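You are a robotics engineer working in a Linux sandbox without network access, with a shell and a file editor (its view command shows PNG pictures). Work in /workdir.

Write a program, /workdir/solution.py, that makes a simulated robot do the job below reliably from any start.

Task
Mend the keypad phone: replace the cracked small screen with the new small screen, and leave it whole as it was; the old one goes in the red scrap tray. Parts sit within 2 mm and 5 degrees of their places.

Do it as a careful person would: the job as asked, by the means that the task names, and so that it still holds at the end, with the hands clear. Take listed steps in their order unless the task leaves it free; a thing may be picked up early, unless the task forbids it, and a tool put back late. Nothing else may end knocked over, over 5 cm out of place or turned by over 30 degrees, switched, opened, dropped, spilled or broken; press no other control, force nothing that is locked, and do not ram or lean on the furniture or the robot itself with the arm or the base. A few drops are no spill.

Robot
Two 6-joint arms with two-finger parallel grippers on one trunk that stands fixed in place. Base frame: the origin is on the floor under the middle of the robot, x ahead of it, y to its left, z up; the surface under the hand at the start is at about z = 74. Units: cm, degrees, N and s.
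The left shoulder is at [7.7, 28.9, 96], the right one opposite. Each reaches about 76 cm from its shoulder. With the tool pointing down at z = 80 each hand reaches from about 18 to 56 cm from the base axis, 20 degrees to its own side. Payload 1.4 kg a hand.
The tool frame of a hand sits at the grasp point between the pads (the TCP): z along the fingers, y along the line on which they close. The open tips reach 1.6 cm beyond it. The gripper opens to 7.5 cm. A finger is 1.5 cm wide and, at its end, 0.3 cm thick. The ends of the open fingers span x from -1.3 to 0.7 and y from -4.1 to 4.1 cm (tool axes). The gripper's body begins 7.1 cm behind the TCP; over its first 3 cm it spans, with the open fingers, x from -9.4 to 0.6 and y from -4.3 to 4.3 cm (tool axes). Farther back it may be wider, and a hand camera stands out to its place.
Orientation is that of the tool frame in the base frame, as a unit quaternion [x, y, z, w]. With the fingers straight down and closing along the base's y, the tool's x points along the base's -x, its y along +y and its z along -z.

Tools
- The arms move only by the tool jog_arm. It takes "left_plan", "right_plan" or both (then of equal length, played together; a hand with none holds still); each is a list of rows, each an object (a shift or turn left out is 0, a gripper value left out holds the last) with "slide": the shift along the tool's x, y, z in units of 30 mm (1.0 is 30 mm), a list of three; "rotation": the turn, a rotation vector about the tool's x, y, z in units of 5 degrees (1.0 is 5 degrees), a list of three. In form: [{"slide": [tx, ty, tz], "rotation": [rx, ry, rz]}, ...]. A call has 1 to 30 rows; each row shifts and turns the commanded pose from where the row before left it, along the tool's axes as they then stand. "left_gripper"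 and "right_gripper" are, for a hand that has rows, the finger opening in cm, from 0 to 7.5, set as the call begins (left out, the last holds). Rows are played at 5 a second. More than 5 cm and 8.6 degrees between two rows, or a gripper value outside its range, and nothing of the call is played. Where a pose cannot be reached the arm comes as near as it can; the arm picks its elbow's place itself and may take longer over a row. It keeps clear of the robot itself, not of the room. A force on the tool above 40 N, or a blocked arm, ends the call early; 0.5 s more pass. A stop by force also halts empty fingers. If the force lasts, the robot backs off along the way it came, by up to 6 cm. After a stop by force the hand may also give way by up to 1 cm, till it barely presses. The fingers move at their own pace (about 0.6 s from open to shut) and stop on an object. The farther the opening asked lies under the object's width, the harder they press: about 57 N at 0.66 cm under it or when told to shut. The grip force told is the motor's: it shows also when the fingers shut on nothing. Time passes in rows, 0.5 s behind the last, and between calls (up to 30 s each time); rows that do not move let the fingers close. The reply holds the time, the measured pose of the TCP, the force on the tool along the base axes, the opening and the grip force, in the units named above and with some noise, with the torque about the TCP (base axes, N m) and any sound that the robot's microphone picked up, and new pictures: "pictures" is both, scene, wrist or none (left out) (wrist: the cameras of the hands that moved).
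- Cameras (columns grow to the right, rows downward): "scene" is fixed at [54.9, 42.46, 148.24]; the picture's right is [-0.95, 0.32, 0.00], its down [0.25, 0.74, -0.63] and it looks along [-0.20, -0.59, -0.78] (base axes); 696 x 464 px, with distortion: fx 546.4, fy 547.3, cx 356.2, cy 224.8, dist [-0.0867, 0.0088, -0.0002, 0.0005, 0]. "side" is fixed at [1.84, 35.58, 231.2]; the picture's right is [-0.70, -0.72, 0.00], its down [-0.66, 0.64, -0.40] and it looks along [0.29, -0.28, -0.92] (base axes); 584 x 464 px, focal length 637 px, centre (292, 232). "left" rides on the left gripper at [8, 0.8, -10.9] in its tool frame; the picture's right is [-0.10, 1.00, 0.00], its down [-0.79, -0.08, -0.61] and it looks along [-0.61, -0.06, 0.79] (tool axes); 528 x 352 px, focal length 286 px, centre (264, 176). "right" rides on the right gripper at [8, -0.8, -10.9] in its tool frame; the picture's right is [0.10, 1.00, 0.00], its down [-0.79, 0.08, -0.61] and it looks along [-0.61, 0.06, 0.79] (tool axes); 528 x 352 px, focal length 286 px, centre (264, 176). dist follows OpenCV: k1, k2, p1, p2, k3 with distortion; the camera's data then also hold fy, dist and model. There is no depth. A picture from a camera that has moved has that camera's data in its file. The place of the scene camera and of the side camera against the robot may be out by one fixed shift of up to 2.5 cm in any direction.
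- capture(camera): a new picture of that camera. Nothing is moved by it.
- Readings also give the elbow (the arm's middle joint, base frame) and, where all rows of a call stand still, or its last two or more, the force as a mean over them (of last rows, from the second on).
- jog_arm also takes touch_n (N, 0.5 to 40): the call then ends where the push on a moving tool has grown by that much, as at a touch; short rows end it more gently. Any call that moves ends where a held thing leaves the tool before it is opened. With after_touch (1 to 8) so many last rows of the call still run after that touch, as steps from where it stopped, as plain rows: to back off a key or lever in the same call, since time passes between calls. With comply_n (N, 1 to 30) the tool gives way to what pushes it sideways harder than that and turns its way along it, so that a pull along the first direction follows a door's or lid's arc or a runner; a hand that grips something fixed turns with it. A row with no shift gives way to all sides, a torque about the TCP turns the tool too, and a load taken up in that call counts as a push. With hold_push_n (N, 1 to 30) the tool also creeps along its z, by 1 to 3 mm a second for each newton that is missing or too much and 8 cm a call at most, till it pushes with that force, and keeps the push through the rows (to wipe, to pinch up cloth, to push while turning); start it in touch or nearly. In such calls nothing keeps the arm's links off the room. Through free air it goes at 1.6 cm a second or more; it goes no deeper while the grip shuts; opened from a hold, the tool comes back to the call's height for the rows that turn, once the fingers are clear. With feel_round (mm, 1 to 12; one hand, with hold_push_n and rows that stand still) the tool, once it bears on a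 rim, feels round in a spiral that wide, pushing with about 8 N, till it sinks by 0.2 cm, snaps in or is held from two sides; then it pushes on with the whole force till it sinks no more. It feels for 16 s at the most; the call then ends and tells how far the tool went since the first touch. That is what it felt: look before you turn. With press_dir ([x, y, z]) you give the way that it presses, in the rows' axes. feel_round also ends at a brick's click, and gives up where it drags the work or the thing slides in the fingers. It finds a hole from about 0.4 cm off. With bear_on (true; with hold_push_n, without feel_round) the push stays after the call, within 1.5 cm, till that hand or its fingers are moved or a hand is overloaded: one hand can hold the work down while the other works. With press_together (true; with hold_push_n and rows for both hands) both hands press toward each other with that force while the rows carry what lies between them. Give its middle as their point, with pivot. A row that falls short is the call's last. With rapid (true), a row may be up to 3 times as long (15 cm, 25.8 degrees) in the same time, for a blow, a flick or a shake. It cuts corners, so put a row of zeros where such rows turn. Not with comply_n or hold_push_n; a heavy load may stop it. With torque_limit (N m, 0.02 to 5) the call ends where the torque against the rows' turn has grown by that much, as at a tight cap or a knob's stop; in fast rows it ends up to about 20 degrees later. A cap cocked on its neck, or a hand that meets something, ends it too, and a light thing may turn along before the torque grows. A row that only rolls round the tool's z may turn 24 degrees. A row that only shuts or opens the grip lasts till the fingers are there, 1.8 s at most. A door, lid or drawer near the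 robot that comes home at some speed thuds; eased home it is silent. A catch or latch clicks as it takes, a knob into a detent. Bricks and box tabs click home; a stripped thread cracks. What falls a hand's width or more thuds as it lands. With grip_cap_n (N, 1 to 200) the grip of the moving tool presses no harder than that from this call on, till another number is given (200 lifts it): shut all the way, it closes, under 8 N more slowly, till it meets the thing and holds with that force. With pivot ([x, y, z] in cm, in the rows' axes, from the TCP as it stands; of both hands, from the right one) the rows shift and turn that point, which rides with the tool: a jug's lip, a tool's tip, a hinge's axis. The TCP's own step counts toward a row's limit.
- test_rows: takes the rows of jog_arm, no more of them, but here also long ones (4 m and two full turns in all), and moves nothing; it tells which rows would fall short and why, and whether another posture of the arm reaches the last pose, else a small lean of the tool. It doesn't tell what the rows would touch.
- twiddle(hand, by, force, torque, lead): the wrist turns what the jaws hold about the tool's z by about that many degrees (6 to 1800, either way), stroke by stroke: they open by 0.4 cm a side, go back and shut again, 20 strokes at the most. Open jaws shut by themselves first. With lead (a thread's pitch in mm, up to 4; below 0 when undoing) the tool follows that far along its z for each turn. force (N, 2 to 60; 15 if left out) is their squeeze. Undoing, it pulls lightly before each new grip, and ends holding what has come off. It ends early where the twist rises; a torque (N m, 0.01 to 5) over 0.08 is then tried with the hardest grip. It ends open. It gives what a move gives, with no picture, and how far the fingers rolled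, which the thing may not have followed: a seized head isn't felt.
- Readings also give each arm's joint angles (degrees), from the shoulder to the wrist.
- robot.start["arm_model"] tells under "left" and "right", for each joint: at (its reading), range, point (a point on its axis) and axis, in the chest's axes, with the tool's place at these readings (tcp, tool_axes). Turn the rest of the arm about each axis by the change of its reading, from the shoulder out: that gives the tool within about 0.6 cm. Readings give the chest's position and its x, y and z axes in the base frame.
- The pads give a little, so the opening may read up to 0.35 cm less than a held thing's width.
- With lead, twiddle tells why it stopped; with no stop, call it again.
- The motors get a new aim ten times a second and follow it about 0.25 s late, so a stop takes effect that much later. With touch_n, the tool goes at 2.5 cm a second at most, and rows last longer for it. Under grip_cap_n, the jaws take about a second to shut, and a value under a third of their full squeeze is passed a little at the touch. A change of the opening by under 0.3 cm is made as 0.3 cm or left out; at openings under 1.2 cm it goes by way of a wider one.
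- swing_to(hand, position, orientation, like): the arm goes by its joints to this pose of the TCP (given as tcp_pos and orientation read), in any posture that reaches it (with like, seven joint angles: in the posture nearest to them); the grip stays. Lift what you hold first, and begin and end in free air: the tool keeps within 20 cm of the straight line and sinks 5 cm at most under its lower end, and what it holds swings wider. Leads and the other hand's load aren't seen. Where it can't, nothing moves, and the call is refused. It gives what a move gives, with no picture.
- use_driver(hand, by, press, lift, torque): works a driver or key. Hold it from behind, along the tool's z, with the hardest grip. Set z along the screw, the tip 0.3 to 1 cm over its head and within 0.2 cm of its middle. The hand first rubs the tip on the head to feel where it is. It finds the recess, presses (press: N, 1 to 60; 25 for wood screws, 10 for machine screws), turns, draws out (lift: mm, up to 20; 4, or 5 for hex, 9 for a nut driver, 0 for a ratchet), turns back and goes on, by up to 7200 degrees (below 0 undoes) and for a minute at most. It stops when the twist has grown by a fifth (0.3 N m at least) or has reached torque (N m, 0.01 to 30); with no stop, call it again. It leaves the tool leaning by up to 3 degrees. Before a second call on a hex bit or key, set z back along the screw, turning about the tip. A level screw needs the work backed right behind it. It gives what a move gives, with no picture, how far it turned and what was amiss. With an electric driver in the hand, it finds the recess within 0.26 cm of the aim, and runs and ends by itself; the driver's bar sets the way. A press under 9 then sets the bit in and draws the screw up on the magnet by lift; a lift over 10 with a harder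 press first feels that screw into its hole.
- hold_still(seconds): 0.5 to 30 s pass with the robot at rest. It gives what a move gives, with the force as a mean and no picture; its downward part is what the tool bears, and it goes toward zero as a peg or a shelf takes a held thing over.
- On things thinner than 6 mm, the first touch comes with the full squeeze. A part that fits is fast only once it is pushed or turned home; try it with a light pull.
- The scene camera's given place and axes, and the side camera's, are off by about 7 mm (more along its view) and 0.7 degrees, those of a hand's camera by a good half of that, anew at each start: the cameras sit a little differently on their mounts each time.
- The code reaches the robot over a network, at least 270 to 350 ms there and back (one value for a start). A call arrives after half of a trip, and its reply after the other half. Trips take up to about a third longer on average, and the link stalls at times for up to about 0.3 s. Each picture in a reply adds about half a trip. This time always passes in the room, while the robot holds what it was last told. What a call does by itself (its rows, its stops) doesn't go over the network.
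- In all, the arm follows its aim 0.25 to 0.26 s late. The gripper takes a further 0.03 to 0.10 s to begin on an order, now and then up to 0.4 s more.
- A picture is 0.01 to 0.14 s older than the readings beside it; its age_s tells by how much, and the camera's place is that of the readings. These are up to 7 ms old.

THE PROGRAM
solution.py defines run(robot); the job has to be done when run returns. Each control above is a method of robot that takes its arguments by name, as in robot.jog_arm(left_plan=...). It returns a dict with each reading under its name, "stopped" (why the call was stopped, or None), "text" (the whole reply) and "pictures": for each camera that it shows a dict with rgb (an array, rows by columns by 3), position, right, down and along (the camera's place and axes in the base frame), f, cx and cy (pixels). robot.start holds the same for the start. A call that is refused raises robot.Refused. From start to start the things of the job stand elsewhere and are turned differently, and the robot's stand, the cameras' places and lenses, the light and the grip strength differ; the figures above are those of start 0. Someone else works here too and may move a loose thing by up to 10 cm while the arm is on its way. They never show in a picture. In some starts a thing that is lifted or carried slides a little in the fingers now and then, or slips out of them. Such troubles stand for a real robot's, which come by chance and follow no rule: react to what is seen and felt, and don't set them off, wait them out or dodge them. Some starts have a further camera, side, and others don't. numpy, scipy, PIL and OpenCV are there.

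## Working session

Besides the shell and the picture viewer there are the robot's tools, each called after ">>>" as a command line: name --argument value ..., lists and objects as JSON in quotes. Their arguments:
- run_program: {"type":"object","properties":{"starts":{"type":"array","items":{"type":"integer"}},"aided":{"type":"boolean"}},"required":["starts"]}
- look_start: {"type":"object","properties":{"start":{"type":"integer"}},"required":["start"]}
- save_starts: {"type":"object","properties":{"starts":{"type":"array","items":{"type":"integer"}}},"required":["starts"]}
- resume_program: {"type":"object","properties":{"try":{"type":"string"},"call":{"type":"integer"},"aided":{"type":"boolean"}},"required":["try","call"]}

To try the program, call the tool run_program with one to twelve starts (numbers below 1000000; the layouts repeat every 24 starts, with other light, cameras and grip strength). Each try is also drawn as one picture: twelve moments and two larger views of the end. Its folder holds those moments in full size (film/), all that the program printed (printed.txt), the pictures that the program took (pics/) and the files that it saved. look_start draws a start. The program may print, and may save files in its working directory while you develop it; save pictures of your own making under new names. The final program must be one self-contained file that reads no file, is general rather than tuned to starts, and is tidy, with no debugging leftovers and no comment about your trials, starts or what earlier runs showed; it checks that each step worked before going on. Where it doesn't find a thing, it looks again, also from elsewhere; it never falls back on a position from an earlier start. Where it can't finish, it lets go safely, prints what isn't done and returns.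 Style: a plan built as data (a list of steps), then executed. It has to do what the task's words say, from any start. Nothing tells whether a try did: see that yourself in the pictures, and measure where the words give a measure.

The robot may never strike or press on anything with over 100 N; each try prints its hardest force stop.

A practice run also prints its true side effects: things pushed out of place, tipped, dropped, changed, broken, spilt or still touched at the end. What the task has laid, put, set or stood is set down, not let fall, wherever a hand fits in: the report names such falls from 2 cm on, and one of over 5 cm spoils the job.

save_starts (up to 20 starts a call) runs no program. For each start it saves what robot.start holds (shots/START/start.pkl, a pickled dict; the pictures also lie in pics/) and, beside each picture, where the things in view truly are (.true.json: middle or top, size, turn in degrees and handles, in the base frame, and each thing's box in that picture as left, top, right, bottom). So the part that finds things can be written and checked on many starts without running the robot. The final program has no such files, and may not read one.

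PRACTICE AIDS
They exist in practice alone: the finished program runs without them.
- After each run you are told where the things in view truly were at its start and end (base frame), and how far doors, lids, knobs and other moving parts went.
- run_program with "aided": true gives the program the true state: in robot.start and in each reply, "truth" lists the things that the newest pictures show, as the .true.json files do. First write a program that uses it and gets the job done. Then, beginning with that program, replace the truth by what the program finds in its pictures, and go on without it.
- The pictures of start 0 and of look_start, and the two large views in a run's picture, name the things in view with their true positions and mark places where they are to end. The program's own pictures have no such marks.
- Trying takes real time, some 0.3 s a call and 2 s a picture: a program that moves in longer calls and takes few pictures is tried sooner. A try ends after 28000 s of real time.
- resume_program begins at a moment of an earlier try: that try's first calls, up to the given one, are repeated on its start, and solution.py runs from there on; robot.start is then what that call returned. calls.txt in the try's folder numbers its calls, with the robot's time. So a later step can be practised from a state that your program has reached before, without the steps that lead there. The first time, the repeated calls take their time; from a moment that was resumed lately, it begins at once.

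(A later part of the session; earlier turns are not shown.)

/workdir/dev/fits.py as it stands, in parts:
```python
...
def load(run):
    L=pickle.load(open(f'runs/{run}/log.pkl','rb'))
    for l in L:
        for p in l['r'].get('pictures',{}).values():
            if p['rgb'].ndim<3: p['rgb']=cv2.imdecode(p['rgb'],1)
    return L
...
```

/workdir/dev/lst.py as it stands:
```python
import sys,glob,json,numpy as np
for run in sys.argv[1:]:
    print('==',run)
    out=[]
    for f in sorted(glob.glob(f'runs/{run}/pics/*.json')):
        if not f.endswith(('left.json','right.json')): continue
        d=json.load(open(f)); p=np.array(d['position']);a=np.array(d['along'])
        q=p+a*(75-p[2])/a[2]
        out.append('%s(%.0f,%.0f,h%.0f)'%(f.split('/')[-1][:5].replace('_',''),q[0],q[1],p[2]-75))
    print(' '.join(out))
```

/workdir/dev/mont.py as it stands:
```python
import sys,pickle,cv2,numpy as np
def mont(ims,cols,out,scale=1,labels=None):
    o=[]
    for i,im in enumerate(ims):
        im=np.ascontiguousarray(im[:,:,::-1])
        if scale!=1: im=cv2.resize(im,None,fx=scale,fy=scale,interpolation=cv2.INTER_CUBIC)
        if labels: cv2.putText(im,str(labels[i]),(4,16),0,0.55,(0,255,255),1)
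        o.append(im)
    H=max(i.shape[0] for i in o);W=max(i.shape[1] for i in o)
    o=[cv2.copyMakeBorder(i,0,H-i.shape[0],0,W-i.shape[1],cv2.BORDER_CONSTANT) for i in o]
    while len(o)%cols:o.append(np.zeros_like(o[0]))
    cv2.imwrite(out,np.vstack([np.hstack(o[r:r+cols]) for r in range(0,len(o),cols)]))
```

```bash
cd /workdir && sed -n 49,200p runs/045_start8/trace.txt | cut -c1-190
```

```text
#52 INJECTED DROP carrier 1 0.64 0.0
#52 !!TROUBLE dropped
#53 == find keypad right
#55 spot right keypad [39.  -5.5 75.2  0. ]
#57 spot right keypad [39.75 -5.5  74.    0.  ]
#57 see keypad 1.00 tip [ 1.04  0.22  5.18  4.09 15.37 36.45] at [ 38.59  -6.36  75.16   0.59 -14.99   0.63] true [38.5, -6.3, 75.6] -2.0 16
#57   framed 1.00
#57 identify keypad True need 0.8
#57 == put_aside keypad
#59 free [ 36.75 -21.25]
#59 == pick right keypad 
#61 see keypad 1.00 tip [ 0.88 -0.18  3.46  1.06  0.55  0.5 ] at [ 38.53  -6.33  75.14  -0.55 -15.6    0.11] true [38.5, -6.3, 75.6] -2.0 16
#63 see keypad 1.00 tip [ 0.16 -0.08  1.19  0.28  0.31 -0.1 ] at [ 38.53  -6.33  75.14  -0.55 -15.6    0.12] true [38.5, -6.3, 75.6] -2.0 16
#65 see keypad 0.98 tip [ 0.1  -0.04  0.03 -0.03 -0.33 -0.22] at [ 38.53  -6.33  75.14  -0.55 -15.6    0.12] true [38.5, -6.3, 75.6] -2.0 16
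#66 grip 2.99 27.1
#68 held keypad 0.99  [-0.09 -0.01  0.05  0.04  0.55  0.31] w 2.99 true [38.6, -6.3, 77.1] -1.0 16
#68 == set_down right keypad 
#70 held keypad 0.97  [-0.08 -0.01  0.05  0.04  0.44  0.32] w 2.99 true [36.6, -21.0, 75.9] -2.0 1
#71    TEXT ['stopped in row 9 (right hand): the force on the tool changed by as much as was asked; the '] [0.6, 0.5, 0.6]
#72 held keypad 1.00  [-0.06 -0.    0.04  0.05  0.91  0.32] w 2.99 true [36.4, -21.0, 74.3] -2.0 0
#77 see keypad 1.00 tip [ 0.13  0.05  3.41  0.24 -0.79 -0.08] at [ 36.92 -21.16  73.95  -0.     0.     0.04] true [36.5, -21.0, 74.3] -2.0 0
#77 == find carrier right
#79 spot right carrier [46.5 -5.5 74.  66. ]
#81 spot right carrier [45.25 -5.75 74.   84.  ]
#81 see carrier 0.19 tip [ -1.04   1.9    8.8    0.05  -0.1  -51.89] at [45.25 -5.75 74.    0.    0.   84.  ] true [41.2, -6.4, 75.8] -1.0 16
#81 identify carrier False need 0.8
#81 spot right carrier [45.25 -5.75 74.   84.  ]
#83 spot right carrier [45.25 -5.5  74.   84.  ]
#83 see carrier 0.30 tip [ -4.13   5.93  12.82   0.04  -0.09 -51.78] at [45.25 -5.5  74.    0.    0.   84.  ] true [41.2, -6.4, 75.8] -1.0 16
#83 identify carrier False need 0.8
#83 spot right carrier [45.25 -5.5  74.   84.  ]
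#85 spot right carrier [45.25 -5.25 74.   84.  ]
#85 see carrier 0.23 tip [ -5.3    7.29  14.67   0.13  -0.19 -51.28] at [45.25 -5.25 74.    0.    0.   84.  ] true [41.2, -6.4, 75.8] -1.0 16
#85 identify carrier False need 0.65
#87 spot right carrier [54.5  -7.75 74.   18.  ]
#89 spot right carrier [54.5 -8.5 74.  18. ]
#89 see carrier 0.26 tip [-2.85  0.13  8.52 -0.13  0.05  7.67] at [54.5 -8.5 74.   0.   0.  18. ] true [41.2, -6.4, 75.8] -1.0 16
#89 identify carrier False need 0.8
#89 spot right carrier [54.5 -8.5 74.  18. ]
#91 spot right carrier [54.5 -8.5 74.  18. ]
#91 see carrier 0.21 tip [-6.68 -0.77 12.51 -0.18  0.1   6.81] at [54.5 -8.5 74.   0.   0.  18. ] true [41.2, -6.4, 75.8] -1.0 16
#91 identify carrier False need 0.8
#91 spot right carrier [54.5 -8.5 74.  18. ]
#93 spot right carrier [54.5  -8.25 74.   18.  ]
#93 see carrier 0.36 tip [-8.58 -1.36 14.5   0.02  0.09  6.37] at [54.5  -8.25 74.    0.    0.   18.  ] true [41.2, -6.4, 75.8] -1.0 16
#93 identify carrier False need 0.65
#95 spot right carrier [ 42.    -8.75  77.5  -12.  ]
#97 spot right carrier [ 41.5   -8.25  77.5  -12.  ]
#97 see carrier 0.90 tip [ 1.22 -4.42 10.99  2.9  17.06 30.48] at [ 41.67  -6.13  75.98   2.05 -17.1    0.06] true [41.2, -6.4, 75.8] -1.0 16
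#97 identify carrier False need 0.8
#97 spot right carrier [ 41.5   -8.25  77.5  -12.  ]
#99 spot right carrier [ 41.5  -8.   77.5 -12. ]
#99 see carrier 0.82 tip [-1.2  -5.98 15.88  3.51 16.26 31.48] at [ 41.68  -6.02  76.11   1.22 -16.81   0.02] true [41.2, -6.4, 75.8] -1.0 16
#99 identify carrier False need 0.8
#99 spot right carrier [ 41.5  -8.   77.5 -12. ]
#101 spot right carrier [ 41.5  -8.   77.5 -12. ]
#101 see carrier 0.80 tip [-2.32 -6.44 18.02  3.83 15.51 31.41] at [ 41.58  -6.08  76.18   0.86 -16.26   0.3 ] true [41.2, -6.4, 75.8] -1.0 16
#101 identify carrier False need 0.65
#103 spot right carrier None
#105 spot right carrier [ 63.5  -11.75  77.5   84.  ]
#107 spot right carrier [ 57.25  -3.    74.   -30.  ]
#107 see carrier 0.17 tip [ 5.83 -9.54 12.13  0.16 -0.23 48.81] at [ 57.25  -3.    74.     0.     0.   -30.  ] true [41.2, -6.4, 75.8] -1.0 16
#107 identify carrier False need 0.8
#107 spot right carrier [ 57.25  -3.    74.   -30.  ]
#109 spot right carrier [ 57.5  -3.   74.  -30. ]
#109 see carrier 0.20 tip [-3.48 -6.59 12.46 -0.2   0.32 58.17] at [ 57.5  -3.   74.    0.    0.  -30. ] true [41.2, -6.4, 75.8] -1.0 16
#109 identify carrier False need 0.8
#109 spot right carrier [ 57.5  -3.   74.  -30. ]
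#111 spot right carrier [ 57.   -2.5  74.  -24. ]
#111 see carrier 0.21 tip [-4.44 -7.77 14.58 -0.11  0.1  52.05] at [ 57.   -2.5  74.    0.    0.  -24. ] true [41.2, -6.4, 75.8] -1.0 16
#111 identify carrier False need 0.65
#113 spot right carrier [ 65.75 -10.75  77.5   36.  ]
#115 spot right carrier [ 65.75  11.    76.5  -90.  ]
#115 identify carrier False need 0.8
#115 spot right carrier [ 65.75  11.    76.5  -90.  ]
#118 spot left carrier [ 43.25  -7.25  75.2  -12.  ]
#120 spot left carrier [ 41.75  -7.75  74.   -12.  ]
#120 see carrier 0.87 tip [  2.08   1.9    8.27  -5.18  16.03 -43.62] at [ 41.27  -6.74  74.89  -0.59 -15.68  -1.58] true [41.2, -6.4, 75.8] -1.0 16
#120   framed 0.95
#120 identify carrier True need 0.8
#123 free [35.  1.]
#123 == pick right carrier 
#123 == find carrier right
#125 spot right carrier [45.25 -5.25 74.   84.  ]
#127 spot right carrier [54.75 -8.25 74.   18.  ]
#127 see carrier 0.30 tip [-11.25   4.67   8.57  -0.11   0.19  14.77] at [54.75 -8.25 74.    0.    0.   18.  ] true [41.2, -6.4, 75.8] -1.0 16
#127 identify carrier False need 0.8
#127 spot right carrier [54.75 -8.25 74.   18.  ]
#129 spot right carrier [54.   -8.25 74.   18.  ]
#129 see carrier 0.25 tip [-5.94 -1.12 12.73  0.13 -0.06  6.88] at [54.   -8.25 74.    0.    0.   18.  ] true [41.2, -6.4, 75.8] -1.0 16
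#129 identify carrier False need 0.8
#129 spot right carrier [54.   -8.25 74.   18.  ]
#131 spot right carrier [54.   -8.25 74.   18.  ]
#131 see carrier 0.33 tip [-8.28 -1.24 14.57  0.12 -0.17  6.87] at [54.   -8.25 74.    0.    0.   18.  ] true [41.2, -6.4, 75.8] -1.0 16
#131 identify carrier False need 0.65
#133 spot right carrier [45.25 -5.25 74.   84.  ]
#135 spot right carrier [42.   -6.75 76.5   6.  ]
#135 see carrier 1.00 tip [ 3.09 -1.11  6.6   4.34 15.88 32.34] at [ 41.55  -6.32  76.03   0.3  -16.52   0.17] true [41.2, -6.4, 75.8] -1.0 16
#135   framed 0.72
#135 identify carrier False need 0.8
#135 spot right carrier [42.   -6.75 76.5   6.  ]
#137 spot right carrier [45.25 -5.25 74.   84.  ]
#137 identify carrier False need 0.8
#137 spot right carrier [45.25 -5.25 74.   84.  ]
#139 spot right carrier [44.5 -6.  75.2 84. ]
#139 see carrier 0.32 tip [ -4.25   6.76  13.58   0.06  -0.12 -51.3 ] at [44.5 -6.  75.2  0.   0.  84. ] true [41.2, -6.4, 75.8] -1.0 16
#139 identify carrier False need 0.65
#141 spot right carrier [ 41.    -9.75  77.5  -36.  ]
#143 spot right carrier [ 41.25  -8.5   77.5  -12.  ]
#143 see carrier 0.96 tip [ 0.08 -5.45 11.39  3.05 16.44 30.07] at [ 42.01  -6.42  76.51   1.91 -17.3   -0.37] true [41.2, -6.4, 75.8] -1.0 16
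#143 identify carrier False need 0.8
#143 spot right carrier [ 41.25  -8.5   77.5  -12.  ]
#145 spot right carrier [ 41.5  -8.   77.5 -12. ]
#145 see carrier 0.82 tip [-1.21 -6.42 15.77  3.61 16.25 31.16] at [ 42.05  -6.24  76.62   1.6  -17.35  -0.44] true [41.2, -6.4, 75.8] -1.0 16
#145 identify carrier False need 0.8
#145 spot right carrier [ 41.5  -8.   77.5 -12. ]
#147 spot right carrier [ 41.5  -8.   77.5 -12. ]
#147 see carrier 0.81 tip [-1.93 -6.76 17.99  3.92 16.09 31.68] at [ 42.03  -6.25  76.66   1.31 -17.11  -0.37] true [41.2, -6.4, 75.8] -1.0 16
#147 identify carrier False need 0.65
#149 spot right carrier None
#151 spot right carrier None
#153 spot right carrier [ 63.   -12.25  77.5   84.  ]
#155 spot right carrier [ 57.    -2.75  74.   -30.  ]
#155 see carrier 0.20 tip [  6.05 -10.33  12.24  -0.12  -0.16  47.7 ] at [ 57.    -2.75  74.     0.     0.   -30.  ] true [41.2, -6.4, 75.8] -1.0 16
#155 identify carrier False need 0.8
#155 spot right carrier [ 57.    -2.75  74.   -30.  ]
#157 spot right carrier [ 57.   -2.5  74.  -24. ]
#157 see carrier 0.22 tip [-3.74 -6.31 12.37 -0.13  0.05 52.78] at [ 57.   -2.5  74.    0.    0.  -24. ] true [41.2, -6.4, 75.8] -1.0 16
#157 identify carrier False need 0.8
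#157 spot right carrier [ 57.   -2.5  74.  -24. ]
#159 spot right carrier [ 57.5   -3.25  74.   -36.  ]
#159 see carrier 0.25 tip [-4.11 -8.28 14.65  0.11  0.   64.94] at [ 57.5   -3.25  74.     0.     0.   -36.  ] true [41.2, -6.4, 75.8] -1.0 16
#159 identify carrier False need 0.65
#162 spot left carrier [ 43.25  -7.5   74.   -12.  ]
#164 spot left carrier [ 41.25  -6.5   75.2  -12.  ]
#164 see carrier 0.83 tip [  2.11   2.05   7.85  -5.74  14.53 -43.39] at [ 41.14  -6.67  74.94  -0.35 -15.54  -2.05] true [41.2, -6.4, 75.8] -1.0 16
#164   framed 0.95
#164 identify carrier True need 0.8
#167 see carrier 0.97 tip [ 0.73 -0.34  3.07 -0.24  0.79 -2.53] at [ 41.22  -6.75  74.97  -0.61 -15.43   0.15] true [41.2, -6.4, 75.8] -1.0 16
#169 see carrier 0.96 tip [ 0.35 -0.02  1.21  0.02  0.1  -0.27] at [ 41.22  -6.75  74.97  -0.61 -15.43   0.14] true [41.2, -6.4, 75.8] -1.0 16
#171 see carrier 0.95 tip [-0.09 -0.06  0.09  0.07  0.21 -0.19] at [ 41.22  -6.74  74.97  -0.61 -15.43   0.13] true [41.2, -6.4, 75.8] -1.0 16
#173 see carrier 0.94 tip [-0.08 -0.07  0.05  0.09 -0.18  0.15] at [ 41.21  -6.74  74.97  -0.6  -15.43   0.09] true [41.2, -6.4, 75.8] -1.0 16
#174 grip 3.94 50.9
#176 held carrier 0.88  [ 0.1   0.01 -0.04 -0.12  0.35  0.05] w 3.94 true [41.2, -6.4, 77.0] -1.0 16
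#176 == set_down right carrier 
#178 held carrier 0.95  [ 0.1   0.01 -0.04 -0.17  0.34  0.03] w 3.94 true [35.3, 1.5, 76.3] -1.0 2
#179    TEXT ['stopped in row 10 (right hand): the force on the tool changed by as much as was asked; the'] [0.7, 0.9, 1.0]
#180 held carrier 0.98  [ 0.11  0.01 -0.04 -0.19  0.7   0.02] w 3.94 true [35.1, 1.5, 74.5] -1.0 1
#185 see carrier 1.00 tip [-0.1  -0.09  3.47  0.52 -1.17 -0.13] at [35.29  1.18 73.99  0.01  0.02  0.09] true [35.0, 1.5, 74.4] -1.0 0
#185 == put_aside keypad
#185 == pick right cracked screen 
#187 see phone 0.95  at [51.33 -6.23 74.01  0.    0.06  1.49] tip/cracked screen [-0.31  0.43  3.99] 
```

```bash
cd /workdir && python - <<'E'
import pickle,numpy as np
np.set_printoptions(precision=2,suppress=True,linewidth=200)
L=pickle.load(open('runs/045_start13/log.pkl','rb'))
for i in range(26,48):
    l=L[i]; r=l['r']
    kw={k:(len(v) if k.endswith('plan') else v) for k,v in l['kw'].items()}
    tr=[(t['name'][:12],t['centre'],t['yaw'],t['tilt']) for t in r.get('truth',[]) if 'centre' in t and (t['name'].startswith('phone clamp') or 'cover' in t['name'])]
    print(i+1,l['call'],kw,r.get('right_tcp_pos'),r.get('right_force'),r.get('right_width'),l['st']['right']['command'][:3,3],tr)
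E
```

```text
27 jog_arm {'right_plan': 5} [50.6, -5.22, 79.27] [-0.2, 0.2, 1.3] 5.82 [50.68 -5.16 79.21] [('blue phone c', [51.0, -6.0, 77.0], -90.0, 0), ('phone clamp', [51.0, -6.0, 75.2], -90.0, 0)]
28 capture {'camera': 'right'} None None None [50.65 -5.18 79.24] [('blue phone c', [51.0, -6.0, 77.0], -90.0, 0), ('phone clamp', [51.0, -6.0, 75.2], -90.0, 0)]
29 jog_arm {'right_plan': 7, 'grip_cap_n': 45, 'right_gripper': 0.0} [50.6, -5.18, 79.27] [1.6, 2.7, 3.1] 4.67 [50.65 -5.18 79.24] [('blue phone c', [51.0, -6.0, 77.0], -90.0, 0), ('phone clamp', [51.0, -6.0, 75.2], -90.0, 0)]
30 jog_arm {'right_plan': 5} [49.95, -5.52, 79.9] [2.2, 2.8, -13.7] 4.67 [50.59 -5.19 81.07] [('blue phone c', [50.2, -6.4, 77.3], -90.0, 2), ('phone clamp', [50.1, -6.4, 75.4], -90.0, 2)]
31 jog_arm {'right_plan': 5} [49.75, -5.51, 79.24] [-2.7, -2.5, 4.9] 4.67 [50.6  -5.18 79.27] [('blue phone c', [50.1, -6.5, 77.0], -90.0, 0), ('phone clamp', [50.1, -6.5, 75.2], -90.0, 0)]
32 jog_arm {'right_plan': 1} [49.75, -5.59, 79.27] [-0.4, 0.8, -0.9] 4.67 [49.75 -5.51 79.24] [('blue phone c', [50.1, -6.5, 77.0], -90.0, 0), ('phone clamp', [50.1, -6.5, 75.2], -90.0, 0)]
33 jog_arm {'right_plan': 3, 'right_gripper': 5.800000000000001} [49.71, -5.6, 79.24] [1.2, 0.4, 0.3] 5.79 [49.75 -5.51 79.24] [('blue phone c', [50.1, -6.5, 77.0], -90.0, 0), ('phone clamp', [50.1, -6.5, 75.2], -90.0, 0)]
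34 jog_arm {'right_plan': 2} [49.64, -5.65, 79.95] [-0.9, -1.4, -0.4] 5.79 [49.7  -5.6  80.24] [('blue phone c', [50.1, -6.5, 77.0], -90.0, 0), ('phone clamp', [50.1, -6.5, 75.2], -90.0, 0)]
35 jog_arm {'right_plan': 3} [49.65, -5.7, 82.3] [-0.2, -0.4, -0.3] 5.79 [49.63 -5.66 82.45] [('blue phone c', [50.1, -6.5, 77.0], -90.0, 0), ('phone clamp', [50.1, -6.5, 75.2], -90.0, 0)]
36 jog_arm {'right_plan': 16, 'right_gripper': 1.5} [26.06, -20.01, 93.26] [0.5, -0.1, 0.7] 1.54 [ 25.85 -19.99  93.01] [('blue phone c', [50.1, -6.5, 77.0], -90.0, 0), ('phone clamp', [50.1, -6.5, 75.2], -90.0, 0)]
37 capture {'camera': 'right'} None None None [ 25.94 -20.    93.11] [('blue phone c', [50.1, -6.5, 77.0], -90.0, 0), ('phone clamp', [50.1, -6.5, 75.2], -90.0, 0)]
38 jog_arm {'right_plan': 17, 'right_gripper': 5.800000000000001} [50.5, -5.19, 82.82] [-3.1, -2.2, -0.1] 5.79 [50.66 -5.14 82.82] [('blue phone c', [50.1, -6.5, 77.0], -90.0, 0), ('phone clamp', [50.1, -6.5, 75.2], -90.0, 0)]
39 capture {'camera': 'right'} None None None [50.59 -5.16 82.82] [('blue phone c', [50.1, -6.5, 77.0], -90.0, 0), ('phone clamp', [50.1, -6.5, 75.2], -90.0, 0)]
40 jog_arm {'right_plan': 5} [49.6, -5.52, 80.43] [1.4, 0.9, 0.1] 5.79 [49.69 -5.45 80.51] [('blue phone c', [50.1, -6.5, 77.0], -90.0, 0), ('phone clamp', [50.1, -6.5, 75.2], -90.0, 0)]
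41 capture {'camera': 'right'} None None None [49.66 -5.48 80.48] [('blue phone c', [50.1, -6.5, 77.0], -90.0, 0), ('phone clamp', [50.1, -6.5, 75.2], -90.0, 0)]
42 jog_arm {'right_plan': 3} [49.78, -5.37, 79.61] [-0.2, -0.4, 0.8] 5.79 [49.71 -5.39 79.42] [('blue phone c', [50.1, -6.5, 77.0], -90.0, 0), ('phone clamp', [50.1, -6.5, 75.2], -90.0, 0)]
43 capture {'camera': 'right'} None None None [49.74 -5.38 79.49] [('blue phone c', [50.1, -6.5, 77.0], -90.0, 0), ('phone clamp', [50.1, -6.5, 75.2], -90.0, 0)]
44 jog_arm {'right_plan': 3} [49.65, -5.34, 79.34] [0.1, 0.2, 0.1] 5.79 [49.68 -5.42 79.32] [('blue phone c', [50.1, -6.5, 77.0], -90.0, 0), ('phone clamp', [50.1, -6.5, 75.2], -90.0, 0)]
45 capture {'camera': 'right'} None None None [49.67 -5.39 79.33] [('blue phone c', [50.1, -6.5, 77.0], -90.0, 0), ('phone clamp', [50.1, -6.5, 75.2], -90.0, 0)]
46 jog_arm {'right_plan': 7, 'grip_cap_n': 45, 'right_gripper': 0.0} [49.67, -5.37, 79.32] [-1.5, -0.7, 0.3] 4.67 [49.67 -5.39 79.33] [('blue phone c', [50.1, -6.5, 77.0], -90.0, 0), ('phone clamp', [50.1, -6.5, 75.2], -90.0, 0)]
47 jog_arm {'right_plan': 5} [49.75, -5.38, 80.96] [-1.0, -0.6, -1.5] 4.67 [49.66 -5.38 81.12] [('blue phone c', [50.1, -6.4, 78.6], -90.0, 0), ('phone clamp', [50.1, -6.5, 75.2], -90.0, 0)]
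48 capture {'camera': 'right'} None None None [49.66 -5.38 81.12] [('blue phone c', [50.1, -6.4, 78.6], -90.0, 0), ('phone clamp', [50.1, -6.5, 75.2], -90.0, 0)]
```

```bash
cd /workdir && grep -l "come free" runs/*/printed.txt; echo; cat runs/0[34]*/printed.txt | sort | uniq -c | sort -rn | head -50; ls runs | wc -l
```

```text
runs/045_start13/printed.txt

     99 The phone is mended.
     13 fit the new screen: the new screen is not where it was
      7 put the cover back: the left hand was stopped: out of reach
      7 put the carrier and the keypad back: the carrier is not where it was
      6 put the keypad back: the keypad does not sit right
      5 take the carrier off with the keypad on it: dropped
      3 put the cover back: the cover is not where it was
      3 put the carrier back: dropped
      2 put the cover back: the phone is not where it was
      2 put the carrier back: the carrier does not sit right
      2 put the carrier and the keypad back: the carrier does not sit right
      1 take the cover off: the cover is not where it was
      1 take the cover off: the cover does not come free
      1 take the carrier off with the keypad on it: the right hand was stopped: stopped in row 8 (right hand): the held thing left the tool; the commanded pose is now the measured one
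      1 take the carrier off with the keypad on it: the left hand was stopped: stopped in row 9 (left hand): the held thing left the tool; the commanded pose is now the measured one
      1 take the carrier off with the keypad on it: the left hand was stopped: stopped in row 7 (left hand): the held thing left the tool; the commanded pose is now the measured one
      1 put the keypad back if it has come off the carrier: the keypad is not where it was
      1 put the cracked screen in the scrap tray: the cracked screen is not where it was
      1 put the carrier and the keypad back: the left hand was stopped: stopped in row 9 (left hand): the held thing left the tool; the commanded pose is now the measured one
      1 put the carrier and the keypad back: the left hand was stopped: stopped in row 8 (left hand): the held thing left the tool; the commanded pose is now the measured one
      1 probe: the phone is not where it was
      1 left hand would fall short: row 14, 15, 16, 17, 18, 19, 20, 21, 22, 23, 24, 25 (row 14: the arm would meet the robot's body; short by 0.7 cm and 0.0 degrees; no clear posture reaches the last pose from here)
      1 injected drop 2 0.56
      1 injected drop 2 0.33
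      1 injected drop 2 0.32
      1 injected drop 1 0.77
      1 injected drop 1 0.72
      1 injected drop 1 0.64
      1 injected drop 1 0.57
      1 injected drop 1 0.37
      1 [(0.13, -0.04, 3.88), (0.14, -0.04, 3.88), (0.23, -0.19, 3.71), (0.26, 0.02, 3.5), (0.32, 0.05, 3.5), (0.36, -0.06, 2.99), (0.37, 0.03, 2.99), (0.42, -0.0, 2.99), (0.49, -0.03, 2.99), (0.5, 0.03, 2.99), (0.51, -0.01, 2.99), (0.61, 0.03, 2.99), (0.63, -0.08, 0.0), (0.67, 0.07, 0.0), (0.68, -0.08, 0.0), (0.87, 0.11, 0.0)]
      1 [(0.12, -0.08, 3.85), (0.16, -0.02, 3.85), (0.25, 0.01, 3.85), (0.26, 0.01, 3.5), (0.27, -0.05, 3.48), (0.28, -0.04, 2.99), (0.35, 0.06, 2.99), (0.43, -0.06, 2.99), (0.43, 0.01, 2.99), (0.47, -0.03, 2.99), (0.48, 0.0, 2.99), (0.51, 0.02, 2.97), (0.52, -0.09, 2.97), (0.65, 0.1, 0.0), (0.7, 0.09, 2.97), (0.81, -0.01, 0.0)]
      1 [(0.08, -0.0, 3.95), (0.15, 0.09, 3.85), (0.22, -0.07, 3.95), (0.23, 0.06, 3.85), (0.25, 0.07, 3.5), (0.36, 0.01, 2.97), (0.36, 0.02, 3.5), (0.38, 0.01, 2.97), (0.44, 0.05, 2.97), (0.46, -0.01, 2.97), (0.5, -0.03, 2.97), (0.56, -0.1, 2.97), (0.6, 0.01, 2.97), (0.64, 0.1, 2.97), (0.69, 0.08, 0.03), (0.7, 0.06, 2.97)]
      1 Not done: put the cover back; press the cover home; see that the cracked screen is still in the scrap tray
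      1 Not done: put the carrier back; put the keypad back; put the cover back; press the cover home
      1 Not done: put the carrier and the keypad back; put the cover back; press the cover home; see that the cracked screen is still in the scrap tray
      1 Not done: probe
211
```

```bash
cd /workdir && python - <<'E'
import pickle,numpy as np,glob
np.set_printoptions(precision=2,suppress=True,linewidth=200)
for f in sorted(glob.glob('runs/04*/log.pkl'))+sorted(glob.glob('runs/03[0-9]*/log.pkl'))[-30:]:
    try: L=pickle.load(open(f,'rb'))
    except Exception as e: print(f,e); continue
    for i,l in enumerate(L):
        if l['kw'].get('grip_cap_n')==45:
            s='left' if 'left_plan' in l['kw'] else 'right'
            a,b=l['r'],L[i+1]['r']
            print(f[5:-8],s,np.array(a[s+'_tcp_pos']),np.array(b[s+'_tcp_pos'])-a[s+'_tcp_pos'],'F0',np.array(a[s+'_force']),'F',np.array(b[s+'_force']),'pop' in b['text'], a[s+'_grasp_force'])
            break
E
```

```text
040_start236 right [50.98 -6.65 78.15] [-0.02 -0.04  1.53] F0 [ 0.6 -0.6  1.4] F [ 1.5  0.5 -1. ] True 40.8
040_start237 left [50.52  2.96 79.25] [-0.04 -0.05  1.61] F0 [-0.4 -0.1  1.1] F [ 0.7 -0.2 -0.6] True 50.2
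040_start238 right [50.84 -6.21 78.37] [ 0.01 -0.03  1.66] F0 [-3.  -1.1  0. ] F [ 1.9  1.6 -1. ] True 45.5
040_start239 left [50.72  3.84 78.72] [0.01 0.04 1.42] F0 [-1.7  1.9  0.9] F [-0.2  0.6 -1. ] True 45.6
040_start240 right [50.57 -5.04 79.3 ] [-0.08 -0.01  1.6 ] F0 [-1.5  0.6  0.2] F [ 1.   0.2 -1.1] True 44.5
040_start241 left [50.64  3.98 78.6 ] [-0.06 -0.1   1.54] F0 [-0.3 -0.1  1. ] F [ 2.7 -1.1 -0.4] True 43.3
041_start0 right [50.68 -5.13 79.27] [-0.01  0.11  1.63] F0 [1.1 1.  2.5] F [1.2 0.  0.2] True 45.1
041_start1 left [50.75  3.95 78.74] [-0.05  0.2   1.53] F0 [-0.2 -1.3  1. ] F [-0.4  0.2 -1.4] True 42.5
042_start0 right [50.74 -5.08 79.36] [-0.06  0.03  1.55] F0 [0.2 0.1 2. ] F [ 0.9  0.7 -0.1] True 44.4
042_start1 left [50.71  3.9  78.53] [0.07 0.02 1.57] F0 [-2.3  1.6  0.1] F [ 1.2 -0.7 -1.5] True 42.6
042_start2 right [50.64 -5.26 79.06] [-0.04 -0.07  1.57] F0 [-0.8  0.2  2.8] F [ 0.1  0.3 -1.5] True 41.1
042_start3 right [50.74 -5.88 78.7 ] [-0.01 -0.04  1.56] F0 [ 0.4 -0.2  1.7] F [ 0.5 -0.2 -0.4] True 50.3
043_start0 right [50.58 -5.06 79.36] [ 0.04 -0.12  1.6 ] F0 [0.5 0.8 1.6] F [ 2.1  1.5 -1.2] True 44.7
043_start1 left [50.75  3.97 78.68] [0.08 0.08 1.51] F0 [-1.5 -0.5  2.4] F [ 1.9 -1.3 -1.3] True 42.3
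043_start2 right [50.63 -5.37 78.97] [-0.04  0.03  1.6 ] F0 [-1.8 -0.7  1.2] F [-0.5 -0.4 -0.3] True 41.2
043_start3 right [50.73 -5.94 78.83] [0.   0.   1.56] F0 [-0.1  0.2  3.3] F [ 0.1  0.3 -1.5] True 50.1
043_start4 left [50.75  9.46 78.27] [ 0.17 -0.02  1.59] F0 [-1.2 -0.5  0.8] F [-1.6  0.6 -0.8] True 44.5
043_start5 left [50.63  3.98 78.53] [0.07 0.07 1.46] F0 [-2.3  1.6  0.2] F [ 0.2  0.3 -0.2] True 40.4
043_start6 left [50.75 13.79 78.67] [-0.14  0.08  1.55] F0 [0.4 0.9 0.9] F [ 0.5  0.5 -0.7] True 41.0
043_start7 left [51.37  4.89 78.28] [ 0.03 -0.06  1.57] F0 [ 0.8 -0.6  0.1] F [-0.2 -0.4 -0.1] True 40.8
044_start0 right [50.66 -5.06 79.34] [0.02 0.02 1.56] F0 [0.1 0.3 1.5] F [ 0.1 -0.1 -0.2] True 44.2
044_start1 left [50.63  3.85 78.57] [0.   0.06 1.54] F0 [ 1.4 -0.6  0.9] F [ 3.6 -2.2 -1.7] True 42.9
044_start221 left [50.6   4.04 78.54] [-0.01  0.01  1.5 ] F0 [-1.7  0.8  1. ] F [ 0.2 -0.1 -0.6] True 40.4
044_start228 left [50.8  13.64 79.06] [-0.03  0.02  1.55] F0 [0.  0.3 1.4] F [ 0.2 -1.1 -0.5] True 44.2
044_start4 left [50.77  9.37 78.17] [0.08 0.05 1.52] F0 [-2.2  1.3  1.6] F [ 1.8 -0.3 -1.2] True 44.5
044_start6 left [50.76 13.79 78.72] [-0.09  0.07  1.52] F0 [-0.5  0.1  2. ] F [ 0.3  0.5 -0.3] True 41.3
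045_start10 left [50.64  8.82 78.66] [-0.09 -0.04  1.54] F0 [-2.   2.3  0.6] F [-2.1  1.7 -0.5] True 42.5
045_start11 right [50.7  -5.5  78.88] [ 0.01 -0.06  1.52] F0 [-2.4 -1.2  1. ] F [-0.4  0.4 -0.5] True 41.6
045_start12 left [50.71 13.59 78.99] [-0.06  0.01  1.48] F0 [-0.3 -0.2  1.1] F [ 1.   0.6 -0.5] True 44.1
045_start13 right [50.6  -5.18 79.27] [-0.65 -0.34  0.63] F0 [1.6 2.7 3.1] F [  2.2   2.8 -13.7] False 50.0
045_start14 left [50.99  4.46 78.3 ] [-0.02  0.02  1.56] F0 [-0.6  1.2  0.3] F [ 0.3 -0.4 -0.2] True 41.2
045_start15 left [55.65 13.53 78.76] [-0.1  -0.06  1.56] F0 [-2.5  1.2  1.1] F [ 0.7  0.  -0.8] True 45.7
045_start8 right [50.77 -6.25 78.38] [-0.18  0.    1.53] F0 [1.  1.7 1.5] F [-0.2 -0.2 -0.4] True 45.5
045_start9 left [50.44  2.9  79.38] [0.01 0.04 1.53] F0 [ 0.4 -0.3  0.5] F [ 0.8 -0.8 -1.3] True 43.1
033_start203 right [50.57 -5.46 78.9 ] [-0.09 -0.01  1.6 ] F0 [-0.1  0.4  1.1] F [-0.3 -0.2 -0.4] True 41.4
033_start204 left [50.79 13.54 78.93] [ 0.01 -0.02  1.58] F0 [ 1.6 -1.   0.3] F [-0.7  0.5 -0.4] True 44.4
033_start205 right [50.58 -4.95 79.17] [-0.13 -0.08  1.54] F0 [-1.  -0.1  2.6] F [ 1.1  0.6 -0.7] True 49.8
033_start206 left [50.95  4.55 78.08] [ 0.06 -0.07  1.57] F0 [0.4 0.4 2.4] F [ 0.6 -0.3 -0.8] True 42.3
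033_start207 left [55.68 13.59 78.77] [-0.02  0.06  1.57] F0 [ 0.7 -0.6  1.5] F [1.3 0.2 0.1] True 44.7
033_start208 left [50.65  3.62 78.63] [-0.02  0.05  1.58] F0 [ 0.4 -0.1  1.2] F [-0.9 -1.2 -0.7] True 41.4
033_start209 left [50.56  8.16 78.9 ] [-0.07  0.02  1.65] F0 [-1.6  1.6  0.7] F [ 0.2  0.5 -1.2] True 40.7
033_start210 right [50.69 -5.72 78.56] [-0.02 -0.01  1.51] F0 [ 0.4 -0.2  2. ] F [-0.7 -0.4 -0.5] True 44.6
033_start211 left [50.73 13.85 78.64] [-0.07 -0.01  1.6 ] F0 [-0.5 -0.8  2.3] F [ 2.1 -1.2 -0.6] True 41.0
036_start221 left [50.59  4.01 78.42] [0.   0.   1.68] F0 [-0.2  1.2  0.5] F [ 2.8 -2.4 -1.7] True 40.7
036_start228 left [50.75 13.52 78.83] [-0.02  0.12  1.52] F0 [0.4 0.  1.5] F [ 0.3  0.3 -0.9] True 44.6
036_start231 left [55.67 13.54 78.71] [0.07 0.1  1.41] F0 [-1.7  0.6 -0.2] F [ 1.3 -0.7 -0.1] True 45.3
036_start235 left [50.7  13.86 78.42] [-0.04  0.02  1.52] F0 [-2.2 -0.5  0.4] F [ 0.7 -0.4 -0.7] True 41.2
037_start236 right [50.88 -6.62 77.69] [-0.66 -0.34  0.5 ] F0 [ 1.6 -0.1 -0.3] F [  0.3  -0.5 -14. ] False 40.5
037_start237 left [50.49  3.01 79.07] [ 0.06 -0.07  1.63] F0 [-0.3  0.5  1.3] F [-0.7  0.3  0.1] True 49.9
037_start238 right [50.87 -6.19 78.18] [0.   0.04 1.64] F0 [1.5 0.4 0.1] F [ 3.3  1.4 -1.2] True 45.2
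037_start239 left [50.8   3.91 78.57] [0.07 0.05 1.51] F0 [-0.5 -0.1  1. ] F [ 0.3 -0.7 -0.7] True 45.7
037_start240 right [50.59 -5.04 79.17] [-0.09  0.    1.61] F0 [-0.2 -0.1  1.7] F [ 0.  -0.5 -1.1] True 44.3
037_start241 left [50.71  4.02 78.5 ] [-0.15 -0.15  1.53] F0 [ 0.4 -1.1  1.7] F [ 4.6 -1.7 -1.7] True 43.2
037_start242 right [50.71 -5.23 78.83] [ 0.   -0.14  1.67] F0 [ 0.1 -0.5  2.8] F [ 0.8  0.1 -0.3] True 40.9
037_start243 right [50.65 -5.8  78.63] [-0.09 -0.02  1.5 ] F0 [ 0.1 -0.1  1.4] F [ 0.7 -1.3 -1.9] True 50.1
037_start244 left [50.67  9.45 78.18] [-0.04  0.    1.54] F0 [-0.3 -0.3  0.2] F [-0.8 -0.1 -1.6] True 44.3
037_start245 left [50.75  4.12 78.41] [-0.05 -0.02  1.5 ] F0 [-0.3 -0.3  1.2] F [ 0.5 -2.  -0.9] True 40.5
037_start246 left [50.84 13.82 78.47] [0.01 0.04 1.56] F0 [ 1.1 -0.3  0.4] F [ 1.6  0.3 -0.4] True 41.0
037_start247 left [51.35  4.94 78.27] [-0.04 -0.05  1.6 ] F0 [ 1.8 -2.   0.7] F [ 0.5 -0.9 -1.2] True 42.3
039_start217 left [50.7   3.96 78.7 ] [0.06 0.12 1.51] F0 [0.  0.1 2.4] F [ 1.  -0.7  0.2] True 44.0
039_start236 right [50.92 -6.6  77.94] [-0.03  0.05  1.6 ] F0 [ 1.3 -0.4 -0.2] F [ 1.8  0.1 -0.4] True 40.8
039_start239 left [50.8   3.96 78.65] [-0.04  0.02  1.56] F0 [-2.4  1.8 -0.3] F [-0.2 -0.3 -0.9] True 45.5
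039_start241 left [50.68  4.   78.66] [-0.1  -0.09  1.41] F0 [ 0.3 -0.9  1.6] F [-1.   0.9 -0.4] True 43.0
039_start242 right [50.68 -5.26 78.91] [-0.04 -0.11  1.72] F0 [-2.  -1.3 -0.5] F [ 0.5  1.1 -0.2] True 40.8
```

```bash
cd /workdir && python dev/lst.py 045_start13 | head -24; cat dev/pm.py; cat dev/fits.py; grep -n "tip/cover" runs/04[345]*/trace.txt | awk '{print $1,$(NF-2),$(NF-1),$NF}' | grep -v " [13]\.[0-9]" | head -60
```

```text
== 045_start13
000l(46,8,h37) 000r(49,-12,h34) 003l(70,2,h27) 006l(64,-17,h20) 009l(71,1,h27) 011l(65,15,h15) 015r(66,2,h19) 018r(66,6,h20) 020r(75,0,h26) 023r(69,-24,h17) 025r(57,0,h24) 028r(66,-3,h14) 030r(66,-3,h14) 032r(62,-4,h12) 035r(60,-4,h10) 046r(58,-1,h24) 049r(67,-3,h14) 051r(61,-4,h12) 053r(60,-4,h11) 056r(59,-4,h10) 060r(62,-4,h12) 062r(42,-14,h9) 065r(42,-14,h9) 067r(39,-14,h8) 073r(46,-14,h11) 076r(58,-1,h24) 078r(65,-4,h14) 081r(61,-4,h12) 083r(58,-4,h10) 087r(61,-4,h11) 094r(51,8,h19) 097r(52,5,h15) 099r(59,0,h24) 102r(81,2,h9) 104r(70,-1,h7) 106r(60,-2,h5) 108r(63,-2,h5) 112r(73,-0,h7) 114r(73,-0,h7) 116r(43,-21,h9) 119r(39,-21,h8) 124r(46,-21,h11) 127r(57,7,h19) 129r(60,8,h20) 132r(57,-1,h24) 134r(89,3,h9) 136r(72,-0,h7) 138r(65,-1,h5) 141r(65,-2,h5) 144r(72,-1,h6) 146r(41,2,h9) 149r(38,2,h8) 154r(45,2,h11) 156r(69,-4,h14) 159r(64,-5,h11) 161r(61,-5,h10) 164r(63,-4,h11) 167r(59,-26,h11) 169r(59,-26,h11) 171r(57,-25,h9) 173r(54,-26,h8) 179r(60,-25,h11) 182l(50,-17,h25) 185l(61,23,h12) 187l(58,21,h10) 189l(55,20,h9) 192l(57,21,h9) 195l(40,-7,h10) 197l(37,-7,h8) 202l(43,-8,h11) 206r(49,7,h19) 208r(44,6,h14) 210r(44,-3,h11) 212r(40,-4,h9) 215r(37,-4,h7) 218r(39,-4,h8) 220r(62,-10,h11) 222r(63,-5,h11) 224r(61,-4,h10) 226r(62,-4,h10) 229r(61,-5,h10) 234r(68,-4,h13) 236r(45,2,h11) 238r(41,2,h9) 240r(38,2,h8) 244r(40,2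,h9) 246r(61,-10,h12) 248r(61,-4,h12) 250r(59,-4,h11) 252r(59,-4,h11) 254r(58,-4,h10) 260r(65,-4,h14) 262r(47,-21,h11) 264r(41,-21,h9) 266r(39,-21,h8) 268r(39,-21,h8) 272r(42,-21,h9) 274r(60,-10,h13) 276r(61,-4,h13) 278r(58,-4,h11) 280r(58,-4,h11) 282r(58,-4,h11) 284r(57,-4,h11) 290r(64,-4,h14) 292r(47,-14,h12) 294r(42,-14,h9) 296r(39,-14,h8) 299r(42,-14,h9) 301r(61,-10,h12) 303r(63,-4,h12) 306r(61,-4,h11) 308r(60,-4,h11) 310r(60,-4,h11) 312r(60,-4,h11) 314r(60,-4,h11) 316r(61,-5,h11) 318r(59,-5,h11) 323r(66,-4,h14) 327r(66,-4,h14) 329r(62,-4,h12) 331r(62,-4,h11) 336r(65,-4,h13) 338r(71,-23,h19) 340r(68,-23,h18) 342r(69,-23,h19) 345r(65,-24,h14)
import sys,glob,cv2,numpy as np
run=sys.argv[1];ks=sys.argv[2].split(',');y0,y1,x0,x1=map(int,sys.argv[3].split(','));sc=float(sys.argv[4])
ims=[]
for k in ks:
    f=[f for f in glob.glob(f'runs/{run}/pics/{int(k):03d}_*.png') if 'left' in f or 'right' in f][0]
    im=cv2.resize(cv2.imread(f)[y0:y1,x0:x1],None,fx=sc,fy=sc,interpolation=cv2.INTER_CUBIC);cv2.putText(im,k,(4,16),0,.6,(0,255,255),1);ims.append(im)
n=max(1,1900//ims[0].shape[1]);ims+=[ims[0]*0]*(-len(ims)%n)
cv2.imwrite('pics/a.png',np.vstack([np.hstack(ims[i:i+n]) for i in range(0,len(ims),n)]))
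import sys,pickle
sys.path.insert(0,'dev')
from mont import mont
for f in ('a_geom','b_vision','c_hand','d_models'): exec(open(f'src/{f}.py').read())
def load(run):
    L=pickle.load(open(f'runs/{run}/log.pkl','rb'))
    for l in L:
        for p in l['r'].get('pictures',{}).values():
            if p['rgb'].ndim<3: p['rgb']=cv2.imdecode(p['rgb'],1)
    return L
def base_models(): return {'phone':clamp_model(),'scrap tray':tray_model(),'cracked screen':screen_model(CRACKED_GLASS),'new screen':screen_model(GOOD_GLASS),'carrier':carrier_model(),'cover':cover_model(),'keypad':keypad_model()}
BASE=base_models()
def model_of(made,base=BASE):
    m=Model()
    for n,at,e in made: m.add(base[n],at,e)
    return m
def view_at(L,k):
    l=L[k-1];side=l['kw']['camera'];v=View(l['r']['pictures'][side]);st=l['st'][side]
    for s in (-1,1):
        c=(np.array(FINGER+[(-3.0,0.1,-7.0),(0.5,4.5,-7.0),(0.5,3.2,-5.2)])+[0,st['width']/2,0])*[1,s,1]
        cv2.fillPoly(v.masked,[v.pixels(apply(inv(st['mount']),c)).round().astype(np.int32)],1)
    v.masked[int(v.pixels(apply(inv(st['mount']),np.array([0.5,0,-5.5])))[1]):]=1
    v.masked=cv2.dilate(v.masked,np.ones((7,7),np.uint8))
    return v
def draw(v,fits,k=3):
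    im=cv2.resize(np.clip(v.rgb,0,255).astype(np.uint8),None,fx=k,fy=k,interpolation=cv2.INTER_CUBIC)
    for f in fits:
        m=model_of(f['made']);others=[(model_of(a),T) for a,T in f['others']]
        i,P,px,n=v.edges(m,f['T'],others)
        if len(i)==0: continue
        d,ok=v.offsets(m,i,px,n,2)
        for u,dd,o in zip(px,d,ok):
            p=(u+.5)*k-.5
            cv2.circle(im,tuple((p*8).astype(int)),10,(255,0,255) if not o else (0,255,0) if abs(dd)<.8 else (255,0,0),-1,cv2.LINE_AA,3)
    return im
if __name__=='__main__':
    ims,lab=[],[]
    y0,y1,x0,x1=map(int,sys.argv[2].split(','))
    k=int(sys.argv[3]) if len(sys.argv)>3 else 3
    for item in sys.argv[1].split(','):
        run,c=item.split(':');L=load(run)
        for c in c.split('+'):
            c=int(c);v=view_at(L,c)
            fits=L[c-1]['fits']; last={}
            for f in fits: last[f['made'][0][0]]=f
            ims.append(draw(v,last.values(),k)[y0*k:y1*k,x0*k:x1*k]);lab.append('%s %d %s'%(run,c,np.round([f['share'] for f in fits],2)))
    mont(ims,max(1,2000//((x1-x0)*k)),'pics/a.png',1,lab)
runs/043_start0/trace.txt:32:#26 [-0.03 -0.07 0.04]
runs/043_start1/trace.txt:38:#31 [-0.03 -0.01 0.06]
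runs/043_start2/trace.txt:32:#26 [-0.07 0.06 -0.02]
runs/043_start3/trace.txt:32:#28 [-0.03 -0.03 0.07]
runs/043_start4/trace.txt:39:#40 [0.03 0.03 0.06]
runs/043_start5/trace.txt:43:#33 [-0.05 -0.16 -0.02]
runs/043_start6/trace.txt:39:#33 [-0.03 0.07 0.04]
runs/043_start7/trace.txt:38:#31 0.08 0.06 -0.04]
runs/044_start0/trace.txt:32:#28 0.04 0. ]
runs/044_start1/trace.txt:38:#31 [-0.09 -0.05 -0.09]
runs/044_start221/trace.txt:38:#40 [-0.06 0.01 -0.07]
runs/044_start228/trace.txt:38:#33 [0.02 0.04 0.07]
runs/044_start4/trace.txt:39:#42 0.05 0.06 -0.04]
runs/044_start6/trace.txt:38:#31 [-0.1 0.06 0.93]
runs/044_start6/trace.txt:39:#33 0.07 -0. 0.18]
runs/044_start6/trace.txt:40:#35 [-0. 0.02 0.07]
runs/045_start10/trace.txt:38:#31 -0.02 -0.1 ]
runs/045_start11/trace.txt:37:#28 [-0.01 0.09 0.08]
runs/045_start12/trace.txt:38:#35 0.06 0. ]
runs/045_start13/trace.txt:32:#28 [-0.08 -0.1 0.02]
runs/045_start13/trace.txt:39:#43 [0.1 0.05 0.29]
runs/045_start13/trace.txt:40:#45 [-0.01 0.06 0.04]
runs/045_start14/trace.txt:39:#33 0.01 -0.05 0.05]
runs/045_start15/trace.txt:39:#33 [-0.05 0.08 -0.07]
runs/045_start8/trace.txt:32:#26 [-0. -0.05 0.07]
runs/045_start9/trace.txt:48:#35 0.04 0. ]
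```

```bash
cd /workdir && python dev/pm.py 045_start13 35,56 60,352,120,420 3; sed -n 24,40p runs/037_start236/trace.txt | cut -c1-200
```

```text
#18 spot right scrap tray [ 53.75 -29.75  74.    24.  ]
#18 see scrap tray 0.76  at [ 51.38 -31.08  73.94  -0.01  -0.01  26.41] 
#18   framed 0.47
#18 identify scrap tray False need 0.8
#18 spot right scrap tray [ 53.75 -29.75  74.    24.  ]
#20 spot right scrap tray [ 51.75 -31.    74.    24.  ]
#20 see scrap tray 1.00  at [ 50.03 -31.73  74.    -0.    -0.    25.99] 
#20   framed 0.61
#20 identify scrap tray False need 0.8
#20 spot right scrap tray [ 51.75 -31.    74.    24.  ]
#22 spot right scrap tray [ 49.5  -32.25  74.    24.  ]
#22 see scrap tray 0.96  at [ 49.04 -32.41  74.    -0.    -0.    25.59] 
#22   framed 0.74
#22 identify scrap tray True need 0.65
#24 free [ 36. -14.]
#24 == pick right cover 
#26 see phone 0.99  at [51.7  -6.85 74.14  0.11  0.04 -2.2 ] tip/cover [-0.11 -0.32  3.69] 
```

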